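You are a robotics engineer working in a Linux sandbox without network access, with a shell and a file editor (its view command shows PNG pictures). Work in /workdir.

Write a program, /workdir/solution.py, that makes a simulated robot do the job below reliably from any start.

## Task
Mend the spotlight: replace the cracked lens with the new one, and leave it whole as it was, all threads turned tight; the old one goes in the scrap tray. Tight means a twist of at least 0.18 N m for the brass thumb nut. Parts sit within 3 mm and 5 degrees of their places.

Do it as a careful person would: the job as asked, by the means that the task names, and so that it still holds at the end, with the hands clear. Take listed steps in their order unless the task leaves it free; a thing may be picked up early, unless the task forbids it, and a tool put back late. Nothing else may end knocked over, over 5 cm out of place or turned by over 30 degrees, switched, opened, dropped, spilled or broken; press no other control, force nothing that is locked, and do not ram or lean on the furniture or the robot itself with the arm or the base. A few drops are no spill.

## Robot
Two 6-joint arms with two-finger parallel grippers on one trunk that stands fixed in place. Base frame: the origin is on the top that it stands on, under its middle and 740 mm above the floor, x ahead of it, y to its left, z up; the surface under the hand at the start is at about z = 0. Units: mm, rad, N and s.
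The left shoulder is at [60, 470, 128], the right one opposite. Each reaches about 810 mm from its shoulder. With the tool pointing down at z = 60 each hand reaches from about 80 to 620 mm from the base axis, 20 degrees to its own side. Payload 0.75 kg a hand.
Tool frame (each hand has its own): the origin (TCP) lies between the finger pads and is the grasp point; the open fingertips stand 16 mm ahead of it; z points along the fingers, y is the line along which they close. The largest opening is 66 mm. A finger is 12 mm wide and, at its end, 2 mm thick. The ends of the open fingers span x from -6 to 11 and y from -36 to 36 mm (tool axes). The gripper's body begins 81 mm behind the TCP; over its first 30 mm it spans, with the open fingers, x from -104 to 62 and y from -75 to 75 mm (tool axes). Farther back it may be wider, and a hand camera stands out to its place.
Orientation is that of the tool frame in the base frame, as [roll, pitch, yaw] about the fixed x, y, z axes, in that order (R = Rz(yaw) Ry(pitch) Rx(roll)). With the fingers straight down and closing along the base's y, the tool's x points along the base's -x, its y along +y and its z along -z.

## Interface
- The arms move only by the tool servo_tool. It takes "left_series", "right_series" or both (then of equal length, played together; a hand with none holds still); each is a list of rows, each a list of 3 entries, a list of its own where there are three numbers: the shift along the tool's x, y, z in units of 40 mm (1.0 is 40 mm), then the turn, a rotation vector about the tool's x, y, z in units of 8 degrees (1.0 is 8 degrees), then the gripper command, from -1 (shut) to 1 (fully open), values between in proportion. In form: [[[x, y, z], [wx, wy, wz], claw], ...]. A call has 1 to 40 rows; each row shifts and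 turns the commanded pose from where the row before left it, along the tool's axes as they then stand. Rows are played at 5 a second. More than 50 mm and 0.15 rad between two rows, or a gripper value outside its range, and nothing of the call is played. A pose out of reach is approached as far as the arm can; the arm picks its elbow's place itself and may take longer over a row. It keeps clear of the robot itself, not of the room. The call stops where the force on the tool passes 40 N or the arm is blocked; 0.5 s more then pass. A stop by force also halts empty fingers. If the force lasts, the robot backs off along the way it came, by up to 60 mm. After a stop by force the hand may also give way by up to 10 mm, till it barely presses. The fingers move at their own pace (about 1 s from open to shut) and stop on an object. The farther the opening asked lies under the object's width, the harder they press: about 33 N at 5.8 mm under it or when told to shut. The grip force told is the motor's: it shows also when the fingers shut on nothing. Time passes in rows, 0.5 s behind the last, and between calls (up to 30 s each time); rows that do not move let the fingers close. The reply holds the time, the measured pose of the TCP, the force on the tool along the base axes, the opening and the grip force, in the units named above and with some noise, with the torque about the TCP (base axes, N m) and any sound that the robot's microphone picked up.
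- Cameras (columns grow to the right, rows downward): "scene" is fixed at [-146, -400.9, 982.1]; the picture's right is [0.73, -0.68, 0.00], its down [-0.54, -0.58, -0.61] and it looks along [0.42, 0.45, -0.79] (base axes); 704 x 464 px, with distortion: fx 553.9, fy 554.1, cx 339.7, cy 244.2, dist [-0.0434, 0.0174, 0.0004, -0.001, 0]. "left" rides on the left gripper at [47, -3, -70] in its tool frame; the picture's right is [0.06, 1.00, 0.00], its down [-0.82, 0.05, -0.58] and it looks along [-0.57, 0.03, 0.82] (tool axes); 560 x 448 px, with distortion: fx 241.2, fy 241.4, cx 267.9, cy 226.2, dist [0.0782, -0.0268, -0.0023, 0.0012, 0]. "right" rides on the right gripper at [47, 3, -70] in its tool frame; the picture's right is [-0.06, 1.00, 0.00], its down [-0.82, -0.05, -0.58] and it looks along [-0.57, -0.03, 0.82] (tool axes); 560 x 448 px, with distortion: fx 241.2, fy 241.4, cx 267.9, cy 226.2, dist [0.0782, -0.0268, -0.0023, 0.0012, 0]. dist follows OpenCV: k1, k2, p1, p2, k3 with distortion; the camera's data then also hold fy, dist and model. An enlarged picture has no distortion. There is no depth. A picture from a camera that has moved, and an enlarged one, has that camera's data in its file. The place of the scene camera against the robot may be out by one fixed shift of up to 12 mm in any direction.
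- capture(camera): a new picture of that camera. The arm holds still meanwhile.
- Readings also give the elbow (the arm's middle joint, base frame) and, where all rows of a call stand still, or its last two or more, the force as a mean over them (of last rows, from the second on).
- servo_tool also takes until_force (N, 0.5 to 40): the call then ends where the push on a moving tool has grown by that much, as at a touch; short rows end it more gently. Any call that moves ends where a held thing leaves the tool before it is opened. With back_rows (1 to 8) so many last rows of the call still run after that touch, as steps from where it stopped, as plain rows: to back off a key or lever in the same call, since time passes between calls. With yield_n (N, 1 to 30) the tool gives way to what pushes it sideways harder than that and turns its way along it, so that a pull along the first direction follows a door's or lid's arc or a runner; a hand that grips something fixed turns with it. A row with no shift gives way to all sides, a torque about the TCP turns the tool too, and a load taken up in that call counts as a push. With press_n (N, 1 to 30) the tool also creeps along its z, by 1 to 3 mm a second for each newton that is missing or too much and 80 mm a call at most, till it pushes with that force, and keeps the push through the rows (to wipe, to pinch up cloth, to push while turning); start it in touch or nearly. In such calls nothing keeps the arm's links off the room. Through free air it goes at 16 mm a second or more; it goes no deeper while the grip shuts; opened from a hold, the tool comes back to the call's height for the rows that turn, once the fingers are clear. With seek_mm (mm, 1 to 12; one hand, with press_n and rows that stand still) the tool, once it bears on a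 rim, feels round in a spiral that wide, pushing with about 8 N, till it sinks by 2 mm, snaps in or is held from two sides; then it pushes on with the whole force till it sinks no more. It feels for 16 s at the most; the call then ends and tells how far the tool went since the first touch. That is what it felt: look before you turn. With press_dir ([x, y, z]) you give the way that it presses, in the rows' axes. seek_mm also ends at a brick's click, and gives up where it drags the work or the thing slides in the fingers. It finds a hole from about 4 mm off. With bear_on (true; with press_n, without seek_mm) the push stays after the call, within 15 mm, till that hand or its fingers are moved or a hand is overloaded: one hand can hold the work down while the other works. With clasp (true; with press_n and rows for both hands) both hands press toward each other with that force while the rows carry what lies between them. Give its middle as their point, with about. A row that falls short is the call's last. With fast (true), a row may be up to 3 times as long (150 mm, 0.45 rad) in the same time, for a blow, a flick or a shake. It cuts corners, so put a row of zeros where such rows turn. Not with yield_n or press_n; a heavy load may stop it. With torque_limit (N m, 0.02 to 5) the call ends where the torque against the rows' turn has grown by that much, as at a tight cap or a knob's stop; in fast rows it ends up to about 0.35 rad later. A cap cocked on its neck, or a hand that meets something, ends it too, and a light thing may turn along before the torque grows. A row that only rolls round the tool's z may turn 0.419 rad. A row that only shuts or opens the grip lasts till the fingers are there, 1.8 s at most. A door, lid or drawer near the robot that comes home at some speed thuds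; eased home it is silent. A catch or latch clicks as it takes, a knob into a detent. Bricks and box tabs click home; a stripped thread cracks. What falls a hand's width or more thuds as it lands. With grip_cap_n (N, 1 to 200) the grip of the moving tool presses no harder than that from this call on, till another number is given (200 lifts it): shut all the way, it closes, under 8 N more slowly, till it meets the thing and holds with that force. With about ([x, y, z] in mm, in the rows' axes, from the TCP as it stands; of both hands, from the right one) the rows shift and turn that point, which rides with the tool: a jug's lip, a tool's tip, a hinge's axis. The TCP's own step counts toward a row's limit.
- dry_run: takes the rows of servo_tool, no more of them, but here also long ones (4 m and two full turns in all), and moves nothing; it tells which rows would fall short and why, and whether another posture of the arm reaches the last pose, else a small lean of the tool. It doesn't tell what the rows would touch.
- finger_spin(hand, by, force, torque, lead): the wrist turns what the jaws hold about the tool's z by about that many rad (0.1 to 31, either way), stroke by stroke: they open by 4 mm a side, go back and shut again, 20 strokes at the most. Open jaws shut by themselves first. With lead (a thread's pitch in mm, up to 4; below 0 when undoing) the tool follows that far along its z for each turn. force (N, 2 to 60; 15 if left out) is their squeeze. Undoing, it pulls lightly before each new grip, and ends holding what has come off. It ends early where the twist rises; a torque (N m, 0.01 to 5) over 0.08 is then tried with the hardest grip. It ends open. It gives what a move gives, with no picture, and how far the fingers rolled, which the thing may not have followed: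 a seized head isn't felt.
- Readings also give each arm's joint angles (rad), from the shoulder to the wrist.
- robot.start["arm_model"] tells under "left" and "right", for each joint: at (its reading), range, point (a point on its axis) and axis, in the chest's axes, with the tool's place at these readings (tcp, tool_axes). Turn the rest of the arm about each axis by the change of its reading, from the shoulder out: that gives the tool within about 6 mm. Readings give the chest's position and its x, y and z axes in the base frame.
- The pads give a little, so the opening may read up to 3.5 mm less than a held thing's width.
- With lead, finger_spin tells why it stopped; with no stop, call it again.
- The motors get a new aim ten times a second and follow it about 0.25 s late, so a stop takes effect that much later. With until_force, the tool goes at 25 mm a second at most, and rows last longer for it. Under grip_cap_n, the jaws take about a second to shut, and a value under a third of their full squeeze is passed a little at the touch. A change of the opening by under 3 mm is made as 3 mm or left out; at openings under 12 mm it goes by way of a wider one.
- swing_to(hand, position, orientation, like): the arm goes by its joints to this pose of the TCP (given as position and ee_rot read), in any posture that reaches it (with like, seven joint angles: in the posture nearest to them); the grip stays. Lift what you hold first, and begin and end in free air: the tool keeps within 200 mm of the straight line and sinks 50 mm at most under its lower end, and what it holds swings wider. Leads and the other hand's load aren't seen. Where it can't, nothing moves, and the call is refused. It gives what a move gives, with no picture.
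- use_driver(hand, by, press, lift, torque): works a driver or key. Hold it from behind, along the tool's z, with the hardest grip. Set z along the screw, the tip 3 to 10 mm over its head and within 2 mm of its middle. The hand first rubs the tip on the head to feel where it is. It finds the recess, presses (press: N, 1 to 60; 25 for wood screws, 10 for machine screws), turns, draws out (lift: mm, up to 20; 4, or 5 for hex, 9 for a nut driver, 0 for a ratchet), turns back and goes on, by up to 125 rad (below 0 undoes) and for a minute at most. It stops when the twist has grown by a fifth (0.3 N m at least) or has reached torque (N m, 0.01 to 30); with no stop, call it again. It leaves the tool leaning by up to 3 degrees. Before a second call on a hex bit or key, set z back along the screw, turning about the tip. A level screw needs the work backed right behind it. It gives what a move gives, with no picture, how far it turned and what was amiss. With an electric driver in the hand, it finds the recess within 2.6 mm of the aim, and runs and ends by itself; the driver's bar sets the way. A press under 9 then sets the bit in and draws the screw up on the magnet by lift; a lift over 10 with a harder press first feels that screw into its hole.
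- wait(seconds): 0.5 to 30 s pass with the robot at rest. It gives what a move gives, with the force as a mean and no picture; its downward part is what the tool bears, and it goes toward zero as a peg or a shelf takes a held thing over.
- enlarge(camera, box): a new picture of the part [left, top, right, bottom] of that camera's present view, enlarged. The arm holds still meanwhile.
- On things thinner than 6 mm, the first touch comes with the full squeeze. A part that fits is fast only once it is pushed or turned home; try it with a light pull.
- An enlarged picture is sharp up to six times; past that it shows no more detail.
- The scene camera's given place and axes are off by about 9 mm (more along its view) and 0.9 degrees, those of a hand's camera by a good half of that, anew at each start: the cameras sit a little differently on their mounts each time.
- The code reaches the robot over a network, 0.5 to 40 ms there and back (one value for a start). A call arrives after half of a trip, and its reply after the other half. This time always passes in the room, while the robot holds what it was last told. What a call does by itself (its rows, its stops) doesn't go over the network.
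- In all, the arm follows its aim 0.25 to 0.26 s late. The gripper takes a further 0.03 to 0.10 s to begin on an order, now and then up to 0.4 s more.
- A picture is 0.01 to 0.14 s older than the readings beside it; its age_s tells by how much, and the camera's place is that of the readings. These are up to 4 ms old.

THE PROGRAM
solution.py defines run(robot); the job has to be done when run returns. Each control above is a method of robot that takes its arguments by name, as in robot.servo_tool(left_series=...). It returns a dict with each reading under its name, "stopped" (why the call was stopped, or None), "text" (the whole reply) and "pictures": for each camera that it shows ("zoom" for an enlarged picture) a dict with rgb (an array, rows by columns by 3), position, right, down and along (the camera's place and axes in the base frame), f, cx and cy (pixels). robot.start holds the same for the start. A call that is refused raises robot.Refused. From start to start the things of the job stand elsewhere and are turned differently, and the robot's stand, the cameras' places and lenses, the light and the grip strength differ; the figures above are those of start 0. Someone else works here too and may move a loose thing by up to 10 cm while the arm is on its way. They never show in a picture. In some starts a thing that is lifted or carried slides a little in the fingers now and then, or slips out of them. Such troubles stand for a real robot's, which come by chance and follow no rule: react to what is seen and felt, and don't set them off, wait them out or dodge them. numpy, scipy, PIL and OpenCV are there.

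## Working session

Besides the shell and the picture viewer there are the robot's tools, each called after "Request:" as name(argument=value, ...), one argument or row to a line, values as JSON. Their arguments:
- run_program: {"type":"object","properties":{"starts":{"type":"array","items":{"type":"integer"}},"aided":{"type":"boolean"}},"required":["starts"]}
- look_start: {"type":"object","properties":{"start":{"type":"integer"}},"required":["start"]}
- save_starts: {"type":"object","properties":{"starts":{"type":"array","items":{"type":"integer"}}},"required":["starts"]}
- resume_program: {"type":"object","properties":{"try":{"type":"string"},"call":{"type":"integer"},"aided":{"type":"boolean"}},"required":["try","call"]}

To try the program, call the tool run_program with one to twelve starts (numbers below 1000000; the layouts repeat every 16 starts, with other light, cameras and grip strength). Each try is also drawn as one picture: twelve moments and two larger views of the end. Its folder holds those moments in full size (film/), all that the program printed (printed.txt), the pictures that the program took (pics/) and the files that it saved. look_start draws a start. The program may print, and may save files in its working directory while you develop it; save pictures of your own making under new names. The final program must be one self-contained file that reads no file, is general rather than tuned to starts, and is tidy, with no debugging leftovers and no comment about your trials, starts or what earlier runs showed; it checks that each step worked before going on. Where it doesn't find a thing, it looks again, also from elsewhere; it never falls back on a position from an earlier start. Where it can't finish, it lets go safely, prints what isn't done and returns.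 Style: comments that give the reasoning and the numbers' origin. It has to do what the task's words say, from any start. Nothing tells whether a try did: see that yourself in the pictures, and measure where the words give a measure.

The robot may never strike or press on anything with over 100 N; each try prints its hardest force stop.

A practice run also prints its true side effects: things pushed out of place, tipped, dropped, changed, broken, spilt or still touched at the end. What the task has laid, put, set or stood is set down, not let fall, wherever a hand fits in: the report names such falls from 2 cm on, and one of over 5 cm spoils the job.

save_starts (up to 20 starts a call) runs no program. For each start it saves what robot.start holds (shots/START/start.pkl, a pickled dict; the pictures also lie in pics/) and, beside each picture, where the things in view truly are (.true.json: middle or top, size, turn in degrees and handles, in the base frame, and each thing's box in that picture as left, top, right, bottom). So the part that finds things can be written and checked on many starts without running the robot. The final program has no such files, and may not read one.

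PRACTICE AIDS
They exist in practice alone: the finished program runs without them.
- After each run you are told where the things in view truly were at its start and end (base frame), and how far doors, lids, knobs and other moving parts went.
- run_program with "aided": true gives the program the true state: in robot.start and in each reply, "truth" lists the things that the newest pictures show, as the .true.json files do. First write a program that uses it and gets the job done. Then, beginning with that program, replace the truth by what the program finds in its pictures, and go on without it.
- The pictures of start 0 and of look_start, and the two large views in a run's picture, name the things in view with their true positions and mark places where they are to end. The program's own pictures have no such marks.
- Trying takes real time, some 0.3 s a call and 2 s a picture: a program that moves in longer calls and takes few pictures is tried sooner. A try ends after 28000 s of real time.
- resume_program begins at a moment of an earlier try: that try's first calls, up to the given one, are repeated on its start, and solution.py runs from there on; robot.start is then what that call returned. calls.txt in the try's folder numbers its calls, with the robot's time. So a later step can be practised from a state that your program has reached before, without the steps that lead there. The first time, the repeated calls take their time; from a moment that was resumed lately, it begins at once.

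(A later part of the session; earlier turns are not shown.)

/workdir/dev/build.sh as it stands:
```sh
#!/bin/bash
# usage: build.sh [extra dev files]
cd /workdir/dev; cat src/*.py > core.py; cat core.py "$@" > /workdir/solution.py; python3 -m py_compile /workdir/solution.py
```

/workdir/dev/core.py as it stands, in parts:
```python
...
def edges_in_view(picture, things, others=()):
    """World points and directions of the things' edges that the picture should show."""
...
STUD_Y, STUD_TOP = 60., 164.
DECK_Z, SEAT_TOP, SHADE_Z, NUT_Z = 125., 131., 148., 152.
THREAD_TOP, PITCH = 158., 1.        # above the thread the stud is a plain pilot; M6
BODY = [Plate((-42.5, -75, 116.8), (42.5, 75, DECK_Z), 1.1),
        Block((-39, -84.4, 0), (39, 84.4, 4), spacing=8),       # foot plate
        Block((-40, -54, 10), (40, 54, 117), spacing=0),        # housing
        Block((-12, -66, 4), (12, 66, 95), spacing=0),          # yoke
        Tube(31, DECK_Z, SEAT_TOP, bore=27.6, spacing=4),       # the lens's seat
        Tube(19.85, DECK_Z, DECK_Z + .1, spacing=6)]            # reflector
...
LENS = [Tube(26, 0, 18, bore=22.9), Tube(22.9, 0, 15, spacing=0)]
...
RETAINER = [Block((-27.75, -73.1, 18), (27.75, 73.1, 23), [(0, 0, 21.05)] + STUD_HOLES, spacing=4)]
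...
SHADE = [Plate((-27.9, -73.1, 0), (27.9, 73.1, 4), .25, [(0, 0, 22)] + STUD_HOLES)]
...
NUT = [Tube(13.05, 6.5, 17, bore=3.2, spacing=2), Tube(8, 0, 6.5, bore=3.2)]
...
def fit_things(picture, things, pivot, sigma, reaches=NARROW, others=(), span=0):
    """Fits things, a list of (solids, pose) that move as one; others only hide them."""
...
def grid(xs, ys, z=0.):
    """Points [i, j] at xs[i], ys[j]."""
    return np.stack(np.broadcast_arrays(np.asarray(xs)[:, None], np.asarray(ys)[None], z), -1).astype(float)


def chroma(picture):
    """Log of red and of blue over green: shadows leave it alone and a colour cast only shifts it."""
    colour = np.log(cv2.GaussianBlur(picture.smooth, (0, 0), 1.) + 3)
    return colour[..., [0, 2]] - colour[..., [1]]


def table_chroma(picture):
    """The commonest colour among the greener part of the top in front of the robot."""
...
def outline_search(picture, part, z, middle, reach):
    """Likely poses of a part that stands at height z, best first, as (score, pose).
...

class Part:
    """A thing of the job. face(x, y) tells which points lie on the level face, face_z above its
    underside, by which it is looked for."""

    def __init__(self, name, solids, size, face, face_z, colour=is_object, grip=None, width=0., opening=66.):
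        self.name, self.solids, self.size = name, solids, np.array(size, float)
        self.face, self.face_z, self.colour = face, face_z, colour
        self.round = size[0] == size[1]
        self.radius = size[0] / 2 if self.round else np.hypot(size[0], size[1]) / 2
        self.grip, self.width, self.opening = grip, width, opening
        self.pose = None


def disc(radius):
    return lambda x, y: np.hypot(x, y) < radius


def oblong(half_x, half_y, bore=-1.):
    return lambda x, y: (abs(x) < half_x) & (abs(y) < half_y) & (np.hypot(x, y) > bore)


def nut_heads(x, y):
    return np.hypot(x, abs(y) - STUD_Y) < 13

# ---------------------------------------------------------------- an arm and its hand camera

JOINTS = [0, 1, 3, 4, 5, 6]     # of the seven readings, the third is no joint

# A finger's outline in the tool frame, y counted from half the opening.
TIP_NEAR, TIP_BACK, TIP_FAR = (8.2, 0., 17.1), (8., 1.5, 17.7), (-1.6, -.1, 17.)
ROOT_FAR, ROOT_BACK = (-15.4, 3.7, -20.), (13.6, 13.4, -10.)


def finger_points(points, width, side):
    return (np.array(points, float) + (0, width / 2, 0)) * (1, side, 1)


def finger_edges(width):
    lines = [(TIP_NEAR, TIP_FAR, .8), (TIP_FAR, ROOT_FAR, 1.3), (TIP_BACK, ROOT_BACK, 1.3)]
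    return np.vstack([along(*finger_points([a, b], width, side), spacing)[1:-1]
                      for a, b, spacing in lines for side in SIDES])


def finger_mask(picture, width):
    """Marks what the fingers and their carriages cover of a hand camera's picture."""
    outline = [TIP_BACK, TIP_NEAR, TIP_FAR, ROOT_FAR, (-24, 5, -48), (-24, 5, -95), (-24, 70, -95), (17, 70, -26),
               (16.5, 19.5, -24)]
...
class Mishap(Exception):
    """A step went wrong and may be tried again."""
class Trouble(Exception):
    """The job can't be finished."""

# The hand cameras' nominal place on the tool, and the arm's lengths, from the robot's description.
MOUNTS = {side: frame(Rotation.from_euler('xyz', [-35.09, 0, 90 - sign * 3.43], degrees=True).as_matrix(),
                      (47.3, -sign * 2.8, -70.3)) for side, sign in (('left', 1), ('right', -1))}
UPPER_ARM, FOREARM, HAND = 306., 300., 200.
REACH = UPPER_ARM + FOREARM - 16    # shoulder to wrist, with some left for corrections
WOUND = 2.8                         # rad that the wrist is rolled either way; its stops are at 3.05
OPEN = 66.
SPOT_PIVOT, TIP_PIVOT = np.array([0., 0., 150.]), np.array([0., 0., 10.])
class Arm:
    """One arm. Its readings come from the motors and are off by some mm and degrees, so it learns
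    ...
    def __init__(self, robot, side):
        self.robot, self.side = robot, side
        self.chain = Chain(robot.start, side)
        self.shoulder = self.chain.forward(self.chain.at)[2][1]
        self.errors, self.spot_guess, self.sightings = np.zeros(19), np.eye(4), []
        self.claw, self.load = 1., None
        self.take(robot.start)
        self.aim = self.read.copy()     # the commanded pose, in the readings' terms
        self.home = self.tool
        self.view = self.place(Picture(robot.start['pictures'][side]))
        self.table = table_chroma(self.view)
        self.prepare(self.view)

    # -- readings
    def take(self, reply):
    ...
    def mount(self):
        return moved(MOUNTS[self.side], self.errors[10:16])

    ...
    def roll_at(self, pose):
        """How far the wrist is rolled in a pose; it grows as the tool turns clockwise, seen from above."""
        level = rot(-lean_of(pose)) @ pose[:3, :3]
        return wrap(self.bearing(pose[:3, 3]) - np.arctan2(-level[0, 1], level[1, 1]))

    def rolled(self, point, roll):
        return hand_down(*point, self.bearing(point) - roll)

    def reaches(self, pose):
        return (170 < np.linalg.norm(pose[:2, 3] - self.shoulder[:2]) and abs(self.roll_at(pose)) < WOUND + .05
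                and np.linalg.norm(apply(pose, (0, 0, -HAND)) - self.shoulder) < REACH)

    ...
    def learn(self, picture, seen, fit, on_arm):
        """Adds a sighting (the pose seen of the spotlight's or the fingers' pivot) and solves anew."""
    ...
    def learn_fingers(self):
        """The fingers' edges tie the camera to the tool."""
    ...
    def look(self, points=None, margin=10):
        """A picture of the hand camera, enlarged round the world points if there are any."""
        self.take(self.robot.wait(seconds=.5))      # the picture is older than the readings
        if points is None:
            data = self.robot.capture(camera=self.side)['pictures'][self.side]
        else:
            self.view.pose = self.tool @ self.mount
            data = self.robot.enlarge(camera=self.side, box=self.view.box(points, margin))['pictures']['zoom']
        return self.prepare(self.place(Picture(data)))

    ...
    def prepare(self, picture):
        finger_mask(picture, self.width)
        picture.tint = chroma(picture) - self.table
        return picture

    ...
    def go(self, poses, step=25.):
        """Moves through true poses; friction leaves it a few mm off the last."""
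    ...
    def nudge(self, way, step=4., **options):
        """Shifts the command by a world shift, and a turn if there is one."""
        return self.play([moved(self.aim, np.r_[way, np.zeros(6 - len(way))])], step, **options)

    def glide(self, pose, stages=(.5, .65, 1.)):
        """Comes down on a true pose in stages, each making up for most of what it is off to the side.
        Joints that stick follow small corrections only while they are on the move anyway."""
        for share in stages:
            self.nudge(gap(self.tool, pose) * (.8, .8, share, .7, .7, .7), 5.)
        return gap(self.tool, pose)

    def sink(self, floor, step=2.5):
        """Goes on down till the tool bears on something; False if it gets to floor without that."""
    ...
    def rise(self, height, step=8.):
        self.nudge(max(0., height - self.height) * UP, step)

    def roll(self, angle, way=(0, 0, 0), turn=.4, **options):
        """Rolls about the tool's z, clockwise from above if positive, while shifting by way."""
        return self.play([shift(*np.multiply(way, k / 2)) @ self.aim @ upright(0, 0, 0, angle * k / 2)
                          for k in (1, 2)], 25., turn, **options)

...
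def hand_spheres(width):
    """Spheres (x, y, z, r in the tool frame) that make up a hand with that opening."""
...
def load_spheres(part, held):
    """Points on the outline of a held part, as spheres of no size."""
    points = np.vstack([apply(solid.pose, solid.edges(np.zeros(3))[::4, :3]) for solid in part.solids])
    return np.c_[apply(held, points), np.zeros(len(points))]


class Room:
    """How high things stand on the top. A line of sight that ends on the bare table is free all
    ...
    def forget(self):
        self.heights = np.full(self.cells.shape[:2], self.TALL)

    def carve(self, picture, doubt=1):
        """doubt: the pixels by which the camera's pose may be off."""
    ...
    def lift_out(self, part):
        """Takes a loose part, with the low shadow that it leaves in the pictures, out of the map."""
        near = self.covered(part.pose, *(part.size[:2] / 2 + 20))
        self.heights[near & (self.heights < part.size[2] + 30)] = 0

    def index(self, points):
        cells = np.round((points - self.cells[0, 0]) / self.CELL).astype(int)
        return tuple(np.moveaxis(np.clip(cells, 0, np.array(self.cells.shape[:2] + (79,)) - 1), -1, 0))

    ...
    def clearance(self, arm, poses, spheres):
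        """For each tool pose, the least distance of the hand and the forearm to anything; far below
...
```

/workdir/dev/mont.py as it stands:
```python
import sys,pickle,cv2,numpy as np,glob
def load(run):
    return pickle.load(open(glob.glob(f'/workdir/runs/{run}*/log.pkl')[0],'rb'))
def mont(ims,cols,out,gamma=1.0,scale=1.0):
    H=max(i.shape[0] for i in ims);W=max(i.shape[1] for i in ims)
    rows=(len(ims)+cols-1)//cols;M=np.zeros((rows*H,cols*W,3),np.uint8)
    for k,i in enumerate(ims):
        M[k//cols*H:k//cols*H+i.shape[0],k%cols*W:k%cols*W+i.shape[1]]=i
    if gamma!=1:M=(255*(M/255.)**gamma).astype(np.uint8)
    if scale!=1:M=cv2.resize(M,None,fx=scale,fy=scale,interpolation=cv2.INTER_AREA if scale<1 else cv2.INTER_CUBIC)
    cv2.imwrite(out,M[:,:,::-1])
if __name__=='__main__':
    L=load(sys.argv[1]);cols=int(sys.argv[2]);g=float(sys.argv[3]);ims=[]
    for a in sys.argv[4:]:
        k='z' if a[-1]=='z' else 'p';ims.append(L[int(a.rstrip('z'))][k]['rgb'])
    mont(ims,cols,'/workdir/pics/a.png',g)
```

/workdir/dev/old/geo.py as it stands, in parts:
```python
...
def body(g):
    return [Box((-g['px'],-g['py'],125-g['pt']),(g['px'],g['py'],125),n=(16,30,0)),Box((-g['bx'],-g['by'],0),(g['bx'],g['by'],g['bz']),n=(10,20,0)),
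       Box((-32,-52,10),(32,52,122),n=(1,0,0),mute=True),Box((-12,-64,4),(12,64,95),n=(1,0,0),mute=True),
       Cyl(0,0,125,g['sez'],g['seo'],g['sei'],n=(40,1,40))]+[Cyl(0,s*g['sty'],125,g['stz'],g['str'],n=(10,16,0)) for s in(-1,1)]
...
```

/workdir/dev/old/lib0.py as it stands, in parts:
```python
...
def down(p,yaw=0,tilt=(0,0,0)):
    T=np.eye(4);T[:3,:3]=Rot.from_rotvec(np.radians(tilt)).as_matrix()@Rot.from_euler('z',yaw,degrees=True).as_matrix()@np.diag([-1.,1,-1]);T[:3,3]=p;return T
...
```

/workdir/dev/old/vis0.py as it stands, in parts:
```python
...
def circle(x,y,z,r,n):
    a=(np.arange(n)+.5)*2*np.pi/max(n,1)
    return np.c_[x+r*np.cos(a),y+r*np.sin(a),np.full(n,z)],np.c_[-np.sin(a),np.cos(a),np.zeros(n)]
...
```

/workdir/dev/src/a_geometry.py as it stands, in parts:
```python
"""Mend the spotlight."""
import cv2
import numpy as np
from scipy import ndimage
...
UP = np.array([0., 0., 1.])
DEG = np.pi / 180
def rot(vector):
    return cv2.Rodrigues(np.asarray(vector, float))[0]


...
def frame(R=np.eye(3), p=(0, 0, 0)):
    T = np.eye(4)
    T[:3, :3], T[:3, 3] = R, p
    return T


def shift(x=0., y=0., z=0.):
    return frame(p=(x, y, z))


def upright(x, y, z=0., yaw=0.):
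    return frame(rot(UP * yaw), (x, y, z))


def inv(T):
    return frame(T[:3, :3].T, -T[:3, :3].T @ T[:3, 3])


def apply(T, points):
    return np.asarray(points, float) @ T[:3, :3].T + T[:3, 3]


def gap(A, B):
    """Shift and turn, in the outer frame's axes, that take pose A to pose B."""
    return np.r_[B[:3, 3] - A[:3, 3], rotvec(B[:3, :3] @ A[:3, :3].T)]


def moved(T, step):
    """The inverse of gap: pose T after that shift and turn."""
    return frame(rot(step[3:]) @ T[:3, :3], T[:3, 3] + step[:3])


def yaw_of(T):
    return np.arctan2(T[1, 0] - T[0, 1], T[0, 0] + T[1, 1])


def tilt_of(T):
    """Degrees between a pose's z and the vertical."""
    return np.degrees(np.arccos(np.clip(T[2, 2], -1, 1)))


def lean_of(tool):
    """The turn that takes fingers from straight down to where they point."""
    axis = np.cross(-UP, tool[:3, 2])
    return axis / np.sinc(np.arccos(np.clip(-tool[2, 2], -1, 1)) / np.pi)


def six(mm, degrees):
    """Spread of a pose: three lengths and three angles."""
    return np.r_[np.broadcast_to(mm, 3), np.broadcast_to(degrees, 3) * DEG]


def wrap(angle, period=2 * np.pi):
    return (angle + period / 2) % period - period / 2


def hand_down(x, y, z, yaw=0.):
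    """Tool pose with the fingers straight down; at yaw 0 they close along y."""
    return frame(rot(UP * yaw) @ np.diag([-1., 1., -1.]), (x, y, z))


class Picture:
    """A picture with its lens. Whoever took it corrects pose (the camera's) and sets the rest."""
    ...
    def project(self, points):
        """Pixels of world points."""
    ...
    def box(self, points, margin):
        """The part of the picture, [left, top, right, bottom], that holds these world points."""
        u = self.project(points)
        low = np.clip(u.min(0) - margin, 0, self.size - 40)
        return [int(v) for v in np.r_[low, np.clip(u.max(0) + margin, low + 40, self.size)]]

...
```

```bash
cd /workdir/dev; python3 - <<'EOF'
p='/workdir/dev/src/f_control.py';s=open(p).read()
a=s.index("# The hand cameras' nominal");b=s.index("UPPER_ARM, FOREARM")
s=s[:a]+"# The arm's lengths are those of robot.start['arm_model'].\n"+s[b:]
s=s.replace("moved(MOUNTS[self.side], self.errors[10:16])","moved(self.told_mount, self.errors[10:16])")
s=s.replace('''        self.view = self.place(Picture(robot.start['pictures'][side]))
        self.table = table_chroma(self.view)
        self.prepare(self.view)
''','''        self.view = Picture(robot.start['pictures'][side])
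        self.told_mount = inv(self.read) @ self.view.pose
        self.table = table_chroma(self.view)
        self.prepare(self.place(self.view))
''')
s=s.replace('''            self.view.pose = self.tool @ self.mount
            data = self.robot.enlarge(camera=self.side, box=self.view.box(points, margin))['pictures']['zoom']
''','''            box = self.view.box(apply(self.view.pose @ inv(self.tool @ self.mount), points), margin)
            data = self.robot.enlarge(camera=self.side, box=box)['pictures']['zoom']
''')
open(p,'w').write(s)
p='/workdir/dev/src/d_search.py';s=open(p).read()
s=s[:s.index("class Part:")]+'''def disc(radius):
    return lambda x, y: np.hypot(x, y) < radius


def oblong(half_x, half_y, bore=-1.):
    return lambda x, y: (abs(x) < half_x) & (abs(y) < half_y) & (np.hypot(x, y) > bore)


class Part:
    """A thing of the job.

    face(x, y) marks the level face, face_z above its underside, by which it is looked for.
    It is gripped where it is width wide, from an opening, with the TCP grip_z above its underside and
    turned by grip_yaw (None: any way). seat is its pose in the spotlight, and depth how far it sinks
    there from where it could first catch.
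    """

    def __init__(self, name, solids, size, face, face_z, colour=is_object, width=0., opening=66., grip_z=0.,
                 grip_yaw=None, seat=None, depth=0.):
        self.name, self.solids, self.size = name, solids, np.array(size, float)
        self.face, self.face_z, self.colour = face, face_z, colour
        self.width, self.opening, self.grip_z, self.grip_yaw = width, opening, grip_z, grip_yaw
        self.seat, self.depth, self.seated = seat, depth, seat is not None
        self.round = size[0] == size[1]
        self.radius = size[0] / 2 if self.round else np.hypot(size[0], size[1]) / 2
        self.pose = self.held = None        # where it lies loose, or where it is in the tool frame

    def corners(self, pose):
        return apply(pose, list(itertools.product(*[(-s / 2, s / 2) for s in self.size[:2]], (0, self.size[2]))))

    def middle(self, pose):
        return apply(pose, (0, 0, self.face_z))
'''
open(p,'w').write(s)
p='/workdir/dev/src/a_geometry.py';s=open(p).read()
s=s.replace("import cv2\n","import itertools\n\nimport cv2\n")
open(p,'w').write(s)
EOF
cat > src/h_job.py <<'EOF'


# ---------------------------------------------------------------- looking round

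def raised(pose, height):
    return shift(z=height) @ pose


class Bench:
    """What is where, and how the hands get there."""

    def __init__(self, robot):
        self.robot, self.room = robot, Room()
        self.right, self.left = Arm(robot, 'right'), Arm(robot, 'left')
        self.body = Part('spotlight', BODY, (85, 169, 200), oblong(42.5, 75), DECK_Z)
        self.tray = Part('scrap tray', [], (120, 150, 30), oblong(60, 75), 30, is_red)
        # The fingertips are 17.5 mm ahead of the TCP. They end 5 mm above a nut's foot, 4 mm above the
        # lens's seat, 5 mm below the retainer's plate and half way down the shade's short flaps.
        self.old_lens, self.new_lens = (
            Part(name, LENS, (52, 52, 18), disc(26), 18, width=52, grip_z=27.5, seat=shift(z=DECK_Z),
                 depth=SEAT_TOP - DECK_Z) for name in ('cracked lens', 'new lens'))
        self.new_lens.seated = False
        self.retainer = Part('retainer', RETAINER, (56, 146, 23), oblong(27.75, 73.1, 21), 23, width=55.5,
                             grip_z=30.5, grip_yaw=np.pi / 2, seat=shift(z=DECK_Z), depth=STUD_TOP - DECK_Z)
        self.shade = Part('shade', SHADE, (76, 146, 53), oblong(27.9, 73.1, 22), 4, width=56, grip_z=31,
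                          grip_yaw=0., seat=shift(z=SHADE_Z), depth=STUD_TOP - SHADE_Z)
        # Opened wider than 34 mm, the fingers would meet the shade's flaps as they go round a nut.
        self.nuts = [Part(name, NUT, (26, 26, 17), disc(13), 17, width=26, opening=34, grip_z=22.5,
                          seat=shift(0, side * STUD_Y, NUT_Z), depth=STUD_TOP - THREAD_TOP)
                     for name, side in (('right nut', -1), ('left nut', 1))]
        self.parts = [self.old_lens, self.new_lens, self.retainer, self.shade, *self.nuts]
        self.found = False

    def stack(self, spot):
        """The spotlight as it is put together just now."""
        return [(BODY, spot)] + [(part.solids, spot @ part.seat) for part in self.parts if part.seated]

    def furnish(self, without=None):
        things = [(part, part.pose) for part in self.parts + [self.tray] if part.pose is not None]
        if self.found:
            spot = self.right.spot
            things += [(self.body, spot)] + [(part, spot @ part.seat) for part in self.parts if part.seated]
        self.room.furnish([thing for thing in things if thing[0] is not without])

    def spheres(self, arm):
        hand = hand_spheres(arm.width)
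        return np.vstack([hand, load_spheres(arm.load, arm.load.held)]) if arm.load else hand

    def travel(self, arm, goal):
        self.furnish()
        route = self.room.route(arm, goal, self.spheres(arm))
        c = self.room.clearance(arm, route, self.spheres(arm)); log('  travel', arm.side, arm.tool[:3, 3], '->', goal[:3, 3], 'roll', round(arm.roll_at(goal), 2), 'n', len(route), 'top', round(max(p[2, 3] for p in route)), 'clear', np.round(c).astype(int).tolist())  #D
        arm.go(route)

    def view_from(self, arm, place, z, turn=0.):
        """Takes the camera to height z, as nearly over a place as reach and obstacles allow."""
        self.furnish()
        bearing, far = arm.bearing(place), np.linalg.norm(place[:2] - arm.shoulder[:2])
        out = np.array([np.cos(bearing), np.sin(bearing)])
        # Kept short of the place, the camera has to face it more squarely.
        choices = [(back + up, arm.rolled((*(arm.shoulder[:2] + (max(far, 200) - back) * out), z + up),
                                          turn * np.interp(back, (40, 120), (1, .35))))
                   for back in range(0, 400, 20) for up in (0, 30, 60, 90)]
        choices = [choice for choice in choices if arm.reaches(choice[1])]
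        if choices:
            clear = self.room.clearance(arm, [pose for _, pose in choices], self.spheres(arm))
            self.travel(arm, choices[np.argmin([cost for cost, _ in choices] + 30 * np.maximum(0, 25 - clear))][1])

    def scene(self):
        """A picture of the fixed camera, set right by the spotlight once that has been measured."""
        picture = Picture(self.robot.capture(camera='scene')['pictures']['scene'])
        picture.tint = chroma(picture) - table_chroma(picture)
        if self.found:
            spot = self.right.spot
            pivot = apply(spot, SPOT_PIVOT)
            fit = fit_things(picture, self.stack(spot), pivot, six(3., .3), span=30)
            log('scene', fit, apply(fit.motion, pivot) - pivot)  #D
            keep('scene', picture, S=fit.motion @ spot)  #D
            picture.pose = inv(fit.motion) @ picture.pose
        return picture

    def hunt(self, arm, hints, z, recognise):
        """Looks over each hinted place, then all over the top, till recognise(picture) gives something."""
        tour = [np.array(place) for place in ((250, -300), (450, -400), (450, -150), (330, 80), (160, 0), (160, -200))]
        views = [(hint, turn) for hint in hints for turn in (0., 1.5)] + [(place, 0.) for place in tour]
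        for place, turn in views:
            self.view_from(arm, place, z, turn)
            found = recognise(arm.look())
            if found is not None:
                return found
        return None

    # -- the spotlight

    def nut_pairs(self, picture):
        """Poses of the spotlight that two bright nut heads, the studs' distance apart, speak for."""
        head = Part('nut', NUT, (26, 26, 17), disc(13), 17, is_bright)
        heads = [found for found in outline_search(picture, head, NUT_Z, (300, -50), 400) if found[0] > .5]
        pairs = []
        for (first, a), (second, b) in itertools.combinations(heads, 2):
            way = b[:2, 3] - a[:2, 3]
            if abs(np.linalg.norm(way) - 2 * STUD_Y) < 18:
                pairs.append((min(first, second),
                              upright(*(a[:2, 3] + way / 2), 0, wrap(np.arctan2(-way[0], way[1]), np.pi))))
        return [pose for _, pose in sorted(pairs, key=lambda pair: -pair[0])], [pose for _, pose in heads]

    def recognise_spotlight(self, picture):
        # The leaflet shows nuts too; only the real thing has all its edges in the right places.
        for pose in self.nut_pairs(picture)[0][:4]:
            fit = fit_things(picture, self.stack(pose), apply(pose, SPOT_PIVOT), six(10., 5.), WIDE[1:])
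            log('candidate', pose[:2, 3], fit)  #D
            if fit.score > .45:
                return picture, fit.motion @ pose, fit
        return None

    def sight(self, arm, rough=False):
        """Measures the spotlight from where the hand is, and learns the arm's errors from that."""
        spot = arm.spot
        pivot = apply(spot, SPOT_PIVOT)
        picture = arm.look(apply(spot, self.body.corners(np.eye(4)) * (1, .92, .38) + DECK_Z * UP), 60 if rough else 12)
        fit = fit_things(picture, self.stack(spot), pivot, six(15., 5.) if rough else six(3., 1.5),
                         WIDE if rough else NARROW, span=80 if rough else 15)
        seen = fit.motion @ spot
        if rough:
            fit = fit_things(picture, self.stack(seen), apply(seen, SPOT_PIVOT), six(5., 3.), WIDE[2:])
            seen = fit.motion @ seen
        log('sight', arm.side, fit, gap(spot @ shift(*SPOT_PIVOT), seen @ shift(*SPOT_PIVOT)) * KK)  #D
        keep('sight', picture, things=self.stack(seen))  #D
        if fit.score < .4:
            return None
        arm.learn(picture, seen @ shift(*SPOT_PIVOT), fit, True)
        return seen

    def calibrate(self, arm):
        """Sightings with the wrist rolled far apart tell the joints' errors from the camera's."""
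        pictures, good = [], 0
        for y, z, turn in ((0, 270, 0.), (-30, 260, 1.), (20, 250, -1.2), (-55, 240, -2.6), (45, 235, 2.2), (0, 290, -.4)):
            self.view_from(arm, apply(arm.spot, (0, y, 0)), z, turn)
            good += (self.sight(arm, rough=good < 3) is not None)
            pictures.append(arm.look())
        log('errors', arm.errors[:6] / DEG, arm.errors[6:10] * 1e3, arm.errors[10:16] * KK, arm.spot[:2, 3], yaw_of(arm.spot) / DEG)  #D
        if good < 3:
            raise Trouble(f"the {arm.side} hand's camera doesn't get a clear view of the spotlight")
        return [arm.place(picture) for picture in pictures]

    def survey(self):
        arm, scene = self.right, self.scene()
        self.room.carve(scene, doubt=8)
        self.room.carve(arm.view, doubt=12)
        found = self.recognise_spotlight(arm.view)
        if found is None:
            hints = self.nut_pairs(scene)[0][:1] + self.nut_pairs(arm.view)[1][:2]
            found = self.hunt(arm, [pose[:2, 3] for pose in hints], 290, self.recognise_spotlight)
        if found is None:
            raise Trouble('the spotlight is nowhere to be seen')
        picture, seen, fit = found
        arm.spot_guess = upright(*apply(seen, SPOT_PIVOT)[:2], 0, yaw_of(seen))
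        arm.learn(picture, seen @ shift(*SPOT_PIVOT), fit, True)
        self.found = True
        self.view_from(arm, apply(arm.spot, (-90, -200, 0)), 270)      # over the bare table, for contrast
        if not arm.learn_fingers():
            raise Trouble("the right hand's camera doesn't show the fingers")
        pictures, scenes = [arm.view, arm.look()], [self.scene()]
        pictures += self.calibrate(arm)
        scenes.append(self.scene())
        self.room.forget()
        for picture in [arm.place(picture) for picture in pictures] + scenes:
            self.room.carve(picture)
        for part in (self.tray, self.new_lens):
            finds = [found for picture in pictures + scenes
                     for found in outline_search(picture, part, 0, (300, -50), 450)[:1]]
            score, part.pose = max(finds, key=lambda found: found[0], default=(0, None))
            log('survey', part.name, round(score, 2), None if part.pose is None else part.pose[:2, 3])  #D
            if score < .8:
                self.search(arm, part)
            self.room.lift_out(part)

    # -- loose things

    def recognise(self, picture, part, middle, reach):
        """The pose of a part that stands on the table within reach of a place, or None."""
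        for score, pose in outline_search(picture, part, 0, middle, reach)[:4]:
            if score < .58 or any(other is not part and other.pose is not None and other.solids is part.solids
                                  and np.linalg.norm(other.pose[:2, 3] - pose[:2, 3]) < other.radius
                                  for other in self.parts):
                continue
            if part.pose is not None and not part.round:        # the same end forward as before
                pose = pose @ upright(0, 0, 0, np.pi * np.round(wrap(yaw_of(part.pose) - yaw_of(pose)) / np.pi))
            if not part.solids:
                log('  recognise', part.name, round(score, 2), pose[:2, 3])  #D
                return pose
            fit = fit_things(picture, [(part.solids, pose)], part.middle(pose), six(4., (1., 1., 4.)), WIDE[2:])
            log('  recognise', part.name, round(score, 2), fit, (fit.motion @ pose)[:3, 3])  #D
            keep('rec ' + part.name, picture, things=[(part.solids, fit.motion @ pose)])  #D
            if fit.score > .4:
                return upright(*part.middle(fit.motion @ pose)[:2], 0, yaw_of(fit.motion @ pose))
        return None

    def search(self, arm, part):
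        """Finds a part that isn't where it was."""
        hints = [pose[:2, 3] for score, pose in outline_search(self.scene(), part, 0, (300, -50), 450)[:2] if score > .6]
        hints += [] if part.pose is None else [part.pose[:2, 3]]
        pose = self.hunt(arm, hints, 230, lambda picture: self.recognise(picture, part, arm.tool[:2, 3], 330))
        if pose is None:
            raise Trouble(f'the {part.name} is nowhere to be seen')
        part.pose = pose
EOF
cat > src/i_work.py <<'EOF'


# ---------------------------------------------------------------- the work

STROKE = 2 * WOUND
RISE = PITCH * STROKE / (2 * np.pi)     # of a nut in one stroke


class Job(Bench):

    # -- taking things

    def grips(self, arm, part, pose):
        """Ways to hold a part at a pose, each with a cost: leaning and a wound wrist are worse."""
        point = apply(pose, (0, 0, part.grip_z))
        yaws = np.arange(24) * 15 * DEG if part.round else yaw_of(pose) + part.grip_yaw + np.array([0, np.pi])
        grips = []
        for yaw, lean in itertools.product(yaws, (0, -12, 12) if part is self.new_lens else (0,)):
            # It leans about the fingertips, and only so that the pads stay upright.
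            tool = hand_down(*point, yaw) @ shift(z=14) @ frame(rot((0, lean * DEG, 0))) @ shift(z=-14)
            if arm.reaches(tool) and arm.reaches(raised(tool, 35)):
                cost = 25 * (lean != 0) + abs(arm.roll_at(tool)) + (0 if part.round or yaw == yaws[0] else 30)
                grips.append((cost, tool))
        return grips

    def best_grip(self, arm, part, pose):
        """The tool's pose for taking a part that stands at a pose; None if the hand can't get there."""
        grips = self.grips(arm, part, pose)
        if not grips:
            return None
        self.furnish(without=part)
        clear = np.min([self.room.clearance(arm, [raised(tool, up) for _, tool in grips], hand_spheres(part.opening))
                        for up in (0, 30)], axis=0)
        best = np.argmin([cost for cost, _ in grips] + 3 * np.maximum(0, 22 - clear))
        log('  grip', arm.side, part.name, 'clear', round(clear[best]), 'roll', round(arm.roll_at(grips[best][1]), 2), 'lean', lean_of(grips[best][1]) / DEG)  #D
        return grips[best][1] if clear[best] > 0 else None

    def measure(self, arm, part, pose, sigma, others=(), span=0):
        """A close look at a part that should be at a pose: where it is, or None."""
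        picture = arm.look(part.corners(pose), 15)
        fit = fit_things(picture, [(part.solids, pose)], part.middle(pose), sigma, WIDE[1:], others, span)
        seen = fit.motion @ pose
        log('  measure', part.name, fit, gap(pose @ shift(z=part.face_z), seen @ shift(z=part.face_z)) * KK)  #D
        keep('measure ' + part.name, picture, things=[(part.solids, seen)], others=others)  #D
        return seen if fit.score > .35 else None

    def shut_on(self, arm, part, pose):
        arm.grip(0)
        log('  shut', part.name, arm.width, arm.tool[:3, 3])  #D
        if not part.width - 4.5 < arm.width < part.width + 3.5:        # the pads give by up to 3.5 mm
            arm.grip(part.opening)
            raise Mishap(f'the fingers missed the {part.name}')
        arm.load, part.held = part, inv(arm.tool) @ pose
        part.held[1, 3] = 0         # the fingers have centred it
        part.pose, part.seated = None, False

    def pick(self, arm, part):
        """Takes a loose part from the table. Someone may move it, so it is looked at twice on the way down."""
        arm.grip(part.opening if part.opening == OPEN else part.opening + 12)
        grip = self.best_grip(arm, part, part.pose)
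        if grip is None:
            raise Mishap(f"the {arm.side} hand can't get at the {part.name}")
        self.travel(arm, next(raised(grip, up) for up in (80, 60, 35) if arm.reaches(raised(grip, up))))
        was, pose = part.pose, self.recognise(arm.look(), part, part.pose[:2, 3], 130)
        if pose is None:
            self.search(arm, part)
        else:
            part.pose = pose
        if pose is None or np.linalg.norm(pose[:2, 3] - was[:2, 3]) > 15:
            raise Mishap(f'the {part.name} is not where it was')
        grip = (shift(*(pose - was)[:3, 3]) if part.round else pose @ inv(was)) @ grip
        arm.glide(raised(grip, 24), (.8, 1.))
        seen = self.measure(arm, part, pose, six(3., (.7, .7, 2.)))
        if seen is None:
            raise Mishap(f'the {part.name} is not where it was')
        miss = arm.glide(seen @ inv(pose) @ grip)
        log('  at grip', miss * KK)  #D
        self.shut_on(arm, part, seen)
        arm.rise(arm.height + 35)

    def take_off(self, part):
        """Lifts a part straight off the spotlight."""
        arm = self.right
        arm.grip(OPEN)
        hold = part.seat @ hand_down(0, 0, part.grip_z, part.grip_yaw or 0.)
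        self.travel(arm, raised(arm.spot @ hold, 45))
        self.sight(arm)
        arm.glide(raised(arm.spot @ hold, 22), (1.,))
        pose = arm.spot @ part.seat
        seen = self.measure(arm, part, pose, six(1.5, (.3, .3, .7)), self.stack(arm.spot))
        if seen is None:
            raise Mishap(f'the {part.name} is not in its place')
        miss = arm.glide(seen @ inv(part.seat) @ hold)
        log('  at grip', miss * KK)  #D
        self.shut_on(arm, part, seen)
        arm.rise(arm.height + part.depth + 25, 4.)

    def check_hold(self, arm, others=()):
        """A part may slide in the fingers, so its place in them is measured anew."""
        part = arm.load
        seen = self.measure(arm, part, arm.tool @ part.held, six(2., 2.), others)
        if seen is not None:
            part.held = inv(arm.tool) @ seen
        log('  held', part.held[:3, 3], 'tilt', round(180 - tilt_of(part.held), 1), 'w', arm.width)  #D

    # -- putting them down

    def let_go(self, arm, opening):
        arm.nudge(3 * UP)       # only takes the push off
        arm.load = None
        arm.grip(opening)

    def level(self, arm, point, yaw):
        """The tool's pose that has the held part stand upright at a point, with the tool at that yaw."""
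        held = arm.load.held
        return upright(*point, yaw_of(hand_down(0, 0, 0, yaw) @ held)) @ inv(held)

    def set_down(self, arm, point, yaw):
        part = arm.load
        self.travel(arm, raised(self.level(arm, point, yaw), 40))
        self.check_hold(arm)
        goal = self.level(arm, point, yaw)
        arm.glide(raised(goal, 5), (.7, 1.))
        if not arm.sink(goal[2, 3] - 10) or arm.height > goal[2, 3] + 7:
            raise Mishap(f'the {part.name} finds no footing there')
        pose = arm.tool @ part.held
        log('  down', part.name, pose[:3, 3], round(tilt_of(pose), 1))  #D
        self.let_go(arm, min(OPEN, part.width + 20))
        part.pose = upright(*pose[:2, 3], point[2], yaw_of(pose))
        arm.rise(arm.height + 45)

    def free_place(self, arm, wish, arms):
        """A bare place, with a yaw of the tool, where these arms can set the held part down and take it."""
        part = arm.load
        self.furnish()
        spheres = np.vstack([hand_spheres(part.width + 20), load_spheres(part, part.held)])
        places = grid(np.arange(100, 560, 15), np.arange(-560, 160, 15)).reshape(-1, 3)
        for other in arms:
            far = np.linalg.norm(places[:, :2] - other.shoulder[:2], axis=1)
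            places = places[(far > 240) & (far < 540)]
        places = places[self.room.distance[self.room.index(places)] > part.size[0] / 2 + 10]
        choices = []
        for yaw in np.arange(-6, 7) * 15 * DEG + arm.bearing(wish):
            tool = self.level(arm, (0, 0, 0), yaw)
            clear = self.room.clearance(arm, [shift(*place) @ tool for place in places], spheres)
            costs = (np.linalg.norm(places[:, :2] - wish[:2], axis=1) + 12 * np.maximum(0, 32 - clear)
                     + 15 * abs(yaw - arm.bearing(wish)))
            choices.append((costs.min(), clear[costs.argmin()], places[costs.argmin()], yaw))
        _, clear, place, yaw = min(choices, key=lambda choice: choice[0])
        log('  place for', part.name, place, round(yaw, 2), 'clear', round(clear))  #D
        if clear < 5:
            raise Trouble(f'there is no room for the {part.name}')
        return place, yaw

    def park(self, part):
        arm = self.right
        self.set_down(arm, *self.free_place(arm, apply(arm.spot, (-90, -190, 0)), [arm]))

    def scrap(self, part):
        arm, tray = self.right, self.tray
        self.view_from(arm, tray.pose[:2, 3], 170)
        pose = self.recognise(arm.look(), tray, tray.pose[:2, 3], 130)
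        if pose is None:
            self.search(arm, tray)
        else:
            tray.pose = pose
        # The fingers open along the tray's length; its floor is 4 mm thick.
        bearing = arm.bearing(tray.pose[:2, 3])
        self.set_down(arm, apply(tray.pose, (0, 0, 4)), bearing + wrap(yaw_of(tray.pose) - bearing, np.pi))

    # -- putting them in

    def aim_at_seat(self, part, yaw):
        """Measures both the held part and the spotlight's body, and gives the tool's pose for the seat."""
        arm = self.right
        spot = arm.spot
        self.check_hold(arm)
        seat = spot @ part.seat
        picture = arm.look(apply(spot, (0, part.seat[1, 3], DECK_Z + 15)) + corners_of(max(45, part.size[1] / 2)), 5)
        others = self.stack(spot)[1:] + [(part.solids, arm.tool @ part.held)]
        fit = fit_things(picture, [(BODY, spot)], seat[:3, 3], six(1.5, .3), WIDE[2:], others)
        log('  seat', fit, gap(seat, fit.motion @ seat) * KK)  #D
        keep('seat ' + part.name, picture, things=[(BODY, fit.motion @ spot)], others=others)  #D
        seat = fit.motion @ seat if fit.score > .3 else seat
        return self.level(arm, seat[:3, 3], yaw) if part.round else seat @ inv(part.held)

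    def put_in(self, part, stop_above=0.):
        """Lowers the held part into its seat, or till it is stop_above it. The joints stick and jump by
        a mm or so, about the play of the parts, so where it catches it is lifted and tried again."""
        arm = self.right
        yaw, entry = 0., part.depth + stop_above
        seat = arm.spot @ part.seat
        goal = self.level(arm, seat[:3, 3], yaw) if part.round else seat @ inv(part.held)
        self.travel(arm, raised(goal, entry + 24))
        for attempt in range(10):
            goal = self.aim_at_seat(part, yaw)
            miss = arm.glide(raised(goal, entry + 3), (.4, .5, .65, 1.))
            log('  poke', part.name, attempt, miss * KK)  #D
            arm.sink(goal[2, 3] + stop_above - 4)
            miss = gap(arm.tool, goal)
            log('  ended', part.name, miss * KK, arm.force)  #D
            if -miss[2] < stop_above + 2.5:
                return goal
            arm.rise(goal[2, 3] + entry + 28)
        raise Mishap(f"the {part.name} won't go into its place")

    def fit(self, part):
        arm = self.right
        self.put_in(part)
        self.let_go(arm, OPEN)
        part.seated = True
        arm.rise(arm.height + 30)
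        pose = arm.spot @ part.seat
        self.measure(arm, part, pose, six(3., 2.), self.stack(arm.spot))

    # -- the nuts

    def unscrew(self, nut):
        """Stroke by stroke, till a light pull takes the nut off."""
        arm = self.right
        arm.grip(nut.opening)
        point = apply(arm.spot @ nut.seat, (0, 0, nut.grip_z))
        self.travel(arm, raised(arm.rolled(point, WOUND), 45))
        self.sight(arm)
        point = apply(arm.spot @ nut.seat, (0, 0, nut.grip_z))
        miss = arm.glide(arm.rolled(point, WOUND), (.4, .5, .65, 1.))
        for stroke in range(14):
            log('  stroke', stroke, miss * KK)  #D
            arm.grip(0)
            if not nut.width - 4.5 < arm.width < nut.width + 3.5:
                raise Mishap(f'the fingers missed the {nut.name}')
            arm.roll(-STROKE, RISE * UP)
            state(arm, '  turned')  #D
            if (stroke + 1) * RISE > THREAD_TOP - NUT_Z - .2:
                arm.load, nut.held = nut, inv(arm.tool) @ upright(*point - nut.grip_z * UP + RISE * UP)
                before = arm.height
                arm.nudge(9 * UP)
                state(arm, '  pulled')  #D
                if arm.height > before + 2:
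                    nut.seated = False
                    arm.rise(arm.height + 30, 5.)
                    return
                arm.load = None
                arm.nudge(-9 * UP)
            arm.grip(nut.opening)
            point[2] += RISE
            arm.roll(STROKE, .6 * miss[:3])
            miss = gap(arm.tool, arm.rolled(point, WOUND))
        raise Trouble(f"the {nut.name} doesn't come off")


def corners_of(half):
    return np.array(list(itertools.product((-half, half), (-half, half), (0,))))
EOF
cat > devtools.py <<'EOF'


import pickle, os, time, copy
np.set_printoptions(precision=2,suppress=True,linewidth=250)
LOGF=None;PICS=[];NOW=[0,0.]
KK=np.array([1,1,1,57.3,57.3,57.3])
def log(*a):
    global LOGF
    if LOGF is None: LOGF=open('log.txt','w')
    print(f'[{NOW[0]:4d} {NOW[1]:6.1f}]',*a,file=LOGF,flush=True)
def names(things):
    N={id(globals()[n]):n for n in('BODY','LENS','RETAINER','SHADE','NUT')}
    return [(N[id(s)],p) for s,p in things]
def keep(tag,p,**k):
    for n in('things','others'):
        if n in k:k[n]=names(k[n])
    d=dict(tag=tag,rgb=cv2.imencode('.png',p.rgb)[1],f=p.f,centre=p.centre,dist=p.dist,pose=p.pose,tool=p.tool,q=p.q,free=np.packbits(p.free),call=NOW[0],**k)
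    pickle.dump(d,open(f'k{len(PICS):03d}.pkl','wb'));log('      pic',len(PICS),tag);PICS.append(tag)
def state(a,tag=''):
    r=a.reply;s=a.side;log(tag,'tool',a.tool[:3,3],'lean',lean_of(a.tool)[:2]/DEG,'aim-read',gap(a.read,a.aim)[[0,1,2,5]]*KK[[0,1,2,5]],'F',a.force,'M',a.moment,'w',a.width,r[s+'_grip_force'],r['stopped'] or '')
def brief(r):
    return ' | '.join(l for l in r['text'].split('\n') if not l.startswith(('left_','chest','right_','right joints')))
class Rec:
    """Counts calls, so that a try can be resumed from a checkpoint."""
    def __init__(s,robot,base=None):
        s.robot=robot;s.n=0;s.start=robot.start;s.Refused=robot.Refused;s.now=robot.start
        if base: s.start=pickle.load(open(base+'/start.pkl','rb'))
        pickle.dump(dict(s.start),open('start.pkl','wb'))
    def __getattr__(s,name):
        def f(**k):
            r=getattr(s.robot,name)(**k);s.n+=1;NOW[:]=s.n,r.get('time',NOW[1])
            if r.get('stopped') or any(o in k for o in('seek_mm','press_n','torque_limit')) or 'sound' in r['text'] or 'heard' in r['text']: log('  #',name,{a:b for a,b in k.items() if 'series' not in a},brief(r))
            return r
        return f
SKIP=('robot','reply','chain','view','load','face','colour','solids','room','right','left','body','tray','old_lens','new_lens','retainer','shade','nuts','parts','cells','distance','level')
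def plain(o): return {k:v for k,v in o.__dict__.items() if k not in SKIP}
def checkpoint(j,name):
    log('CHECKPOINT',name,'call',j.robot.n)
    P=j.parts+[j.tray]
    pickle.dump(dict(n=j.robot.n,job=plain(j),room=plain(j.room),parts=[plain(p) for p in P],arms=[(plain(a),P.index(a.load) if a.load else None,a.reply) for a in(j.right,j.left)]),open(name+'.ck','wb'))
def restore(robot,base,name):
    base='/workdir/runs/'+base;R=Rec(robot,base);j=Job(R);d=pickle.load(open(f'{base}/{name}.ck','rb'));P=j.parts+[j.tray]
    j.__dict__.update(d['job']);j.room.__dict__.update(d['room'])
    for p,v in zip(P,d['parts']):p.__dict__.update({k:v[k] for k in v if k in('pose','held','seated') or k not in p.__dict__})
    for a,(v,l,r) in zip((j.right,j.left),d['arms']):a.__dict__.update(v);a.load=None if l is None else P[l];a.take(R.now if a.side+'_position' in R.now else r)
    R.n=d['n'];return j
def where(j,w):
    r=j.robot.capture(camera='scene');log('TRUTH',[(t['name'],t['centre'],t['yaw'],t['tilt']) for t in r.get('truth',[]) if w in t['name'] and 'centre' in t])
def savemap(j,name):
    j.furnish();cv2.imwrite(name+'.png',cv2.resize(cv2.applyColorMap(np.clip(j.room.level[::-1,::-1]*.85,0,255).astype(np.uint8),cv2.COLORMAP_JET),None,fx=3,fy=3,interpolation=cv2.INTER_NEAREST))
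EOF
cat > kview.py <<'EOF'
import sys,pickle,glob,numpy as np,cv2
from mont import mont
import core
from core import *
np.set_printoptions(precision=2,suppress=True,linewidth=220)
core.log=lambda *a:None
core.keep=lambda *a,**k:None
core.KK=KK=np.array([1,1,1,57.3,57.3,57.3])
def kload(run):
    return [pickle.load(open(f,'rb')) for f in sorted(glob.glob(f'/workdir/runs/{run}/k[0-9]*.pkl'))]
def kget(run,i): return pickle.load(open(f'/workdir/runs/{run}/k{i:03d}.pkl','rb'))
def pic(d):
    rgb=d['rgb'] if d['rgb'].ndim==3 else cv2.imdecode(d['rgb'],1)
    p=Picture(dict(rgb=rgb,f=d['f'][0],fy=d['f'][1],cx=d['centre'][0],cy=d['centre'][1],dist=d['dist'],right=d['pose'][:3,0],down=d['pose'][:3,1],along=d['pose'][:3,2],position=d['pose'][:3,3]))
    p.tool=d['tool'];p.q=d['q']
    if 'free' in d:p.free=np.unpackbits(d['free'])[:p.free.size].reshape(p.free.shape)
    return p
def solids(l): return [(getattr(core,n),p) for n,p in l]
def overlay(p,things,gamma=.6,up=1,others=()):
    im=cv2.resize((255*(p.rgb/255.)**gamma).astype(np.uint8),None,fx=up,fy=up,interpolation=cv2.INTER_CUBIC)
    if things:
        for u in p.project(edges_in_view(p,things,others)[:,:3]): cv2.circle(im,tuple(np.round((u+.5)*up-.5).astype(int)),1,(255,0,0),-1)
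    return im
if __name__=='__main__':
    if len(sys.argv)==2: print([(i,k['tag']) for i,k in enumerate(kload(sys.argv[1]))]);sys.exit()
    ims=[]
    for i in sys.argv[3:]:
        run,i=i.split(':') if ':' in i else (sys.argv[1],i)
        d=kget(run,int(i.rstrip('n')));im=overlay(pic(d),[] if i[-1]=='n' else solids(d.get('things',[])),.7,1,solids(d.get('others',[])))
        ims.append(cv2.putText(im,f"{i} {d['tag']}",(5,15),0,.5,(255,255,0)))
    mont(ims,int(sys.argv[2]),'/workdir/pics/a.png')
EOF
cat > y1.py <<'EOF'
def run(robot):
    j=Job(Rec(robot));a=j.right
    j.survey();savemap(j,'map');checkpoint(j,'survey')
    for nut in j.nuts: j.unscrew(nut);j.park(nut);checkpoint(j,nut.name.split()[0])
    for p in (j.shade,j.retainer): j.take_off(p);j.park(p);checkpoint(j,p.name)
    j.take_off(j.old_lens);j.scrap(j.old_lens);checkpoint(j,'bare');savemap(j,'map2')
    if j.best_grip(a,j.new_lens,j.new_lens.pose) is None: return
    for p in (j.new_lens,j.retainer,j.shade): j.pick(a,p);checkpoint(j,'held'+p.name[:3]);j.fit(p);checkpoint(j,'in'+p.name[:3])
    nut=j.nuts[0];j.pick(a,nut);checkpoint(j,'heldnut');j.put_in(nut,THREAD_TOP-NUT_Z);checkpoint(j,'onstud')
EOF
./build.sh devtools.py y1.py
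cat > t23.py <<'EOF'
# offline smoke test with a kinematic fake robot (pictures are the start's)
import sys,os,pickle,time;sys.path.insert(0,'/workdir');os.chdir('/tmp')
import solution as S,numpy as np
s=pickle.load(open('/workdir/shots/1/start.pkl','rb'))
class R:
    start=s;Refused=Exception
    def capture(self,camera): return s
j=S.Job(S.Rec(R()));a=j.right
sc=j.scene();t=time.time();j.room.carve(sc,8);j.room.carve(a.view,12);print('carve',time.time()-t)
pic,seen,fit=j.recognise_spotlight(a.view);a.spot_guess=S.upright(*seen[:2,3]);j.found=True
t=time.time();j.furnish();print('furnish',time.time()-t)
for g in (S.hand_down(290,-140,220,-1.7),S.hand_down(160,0,100,2.),S.hand_down(420,-300,60,0)):
    t=time.time();r=j.room.route(a,g,j.spheres(a));print(time.time()-t,len(r),np.round([p[:3,3] for p in r[::3]]).tolist(),j.room.clearance(a,r,j.spheres(a)).round(),np.abs(r[-1]-g).max())
S.savemap(j,'/workdir/pics/a')
EOF
python3 t23.py
```

```text
carve 0.25604677200317383
furnish 0.287212610244751
0.28928518295288086 22 [[281.0, -211.0, 350.0], [283.0, -198.0, 348.0], [285.0, -185.0, 346.0], [286.0, -171.0, 344.0], [288.0, -158.0, 343.0], [289.0, -144.0, 341.0], [290.0, -140.0, 292.0], [290.0, -140.0, 220.0]] [32. 32. 32. 32. 32. 32. 32. 32. 32. 32. 32. 32. 32. 32. 32. 32. 32. 32. 23. 13. 10.  5.] 4.440892098500626e-16
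0.01685619354248047 16 [[272.0, -201.0, 335.0], [246.0, -154.0, 288.0], [220.0, -108.0, 240.0], [194.0, -62.0, 193.0], [169.0, -15.0, 146.0], [160.0, 0.0, 100.0]] [32. 32. 32. 27. 28. 32. 32. 24. 25. 26. 28. 32. 32. 32. 32. 32.] 2.220446049250313e-16
0.5797910690307617 21 [[280.0, -225.0, 330.0], [279.0, -252.0, 268.0], [277.0, -278.0, 205.0], [276.0, -305.0, 143.0], [274.0, -332.0, 81.0], [316.0, -329.0, 60.0], [378.0, -312.0, 60.0]] [ 32.  32.  26.  24.  19.  20.  24.  30.  32.  32.  32.  32.  32.  32.  26.  16.   4.  -7. -17. -25. -25.] 0.0/workdir/solution.py:895: RuntimeWarning: overflow encountered in multiply
  flat = np.minimum(flat * self.CELL, self.FAR) ** 2
```

```bash
cd /workdir/dev; sed -i 's/flat = np.minimum(flat \* self.CELL, self.FAR) \*\* 2/flat = (np.minimum(flat, self.FAR \/ self.CELL) * self.CELL) ** 2/' src/g_room.py; ./build.sh devtools.py y1.py
```

```text
(no output)
```

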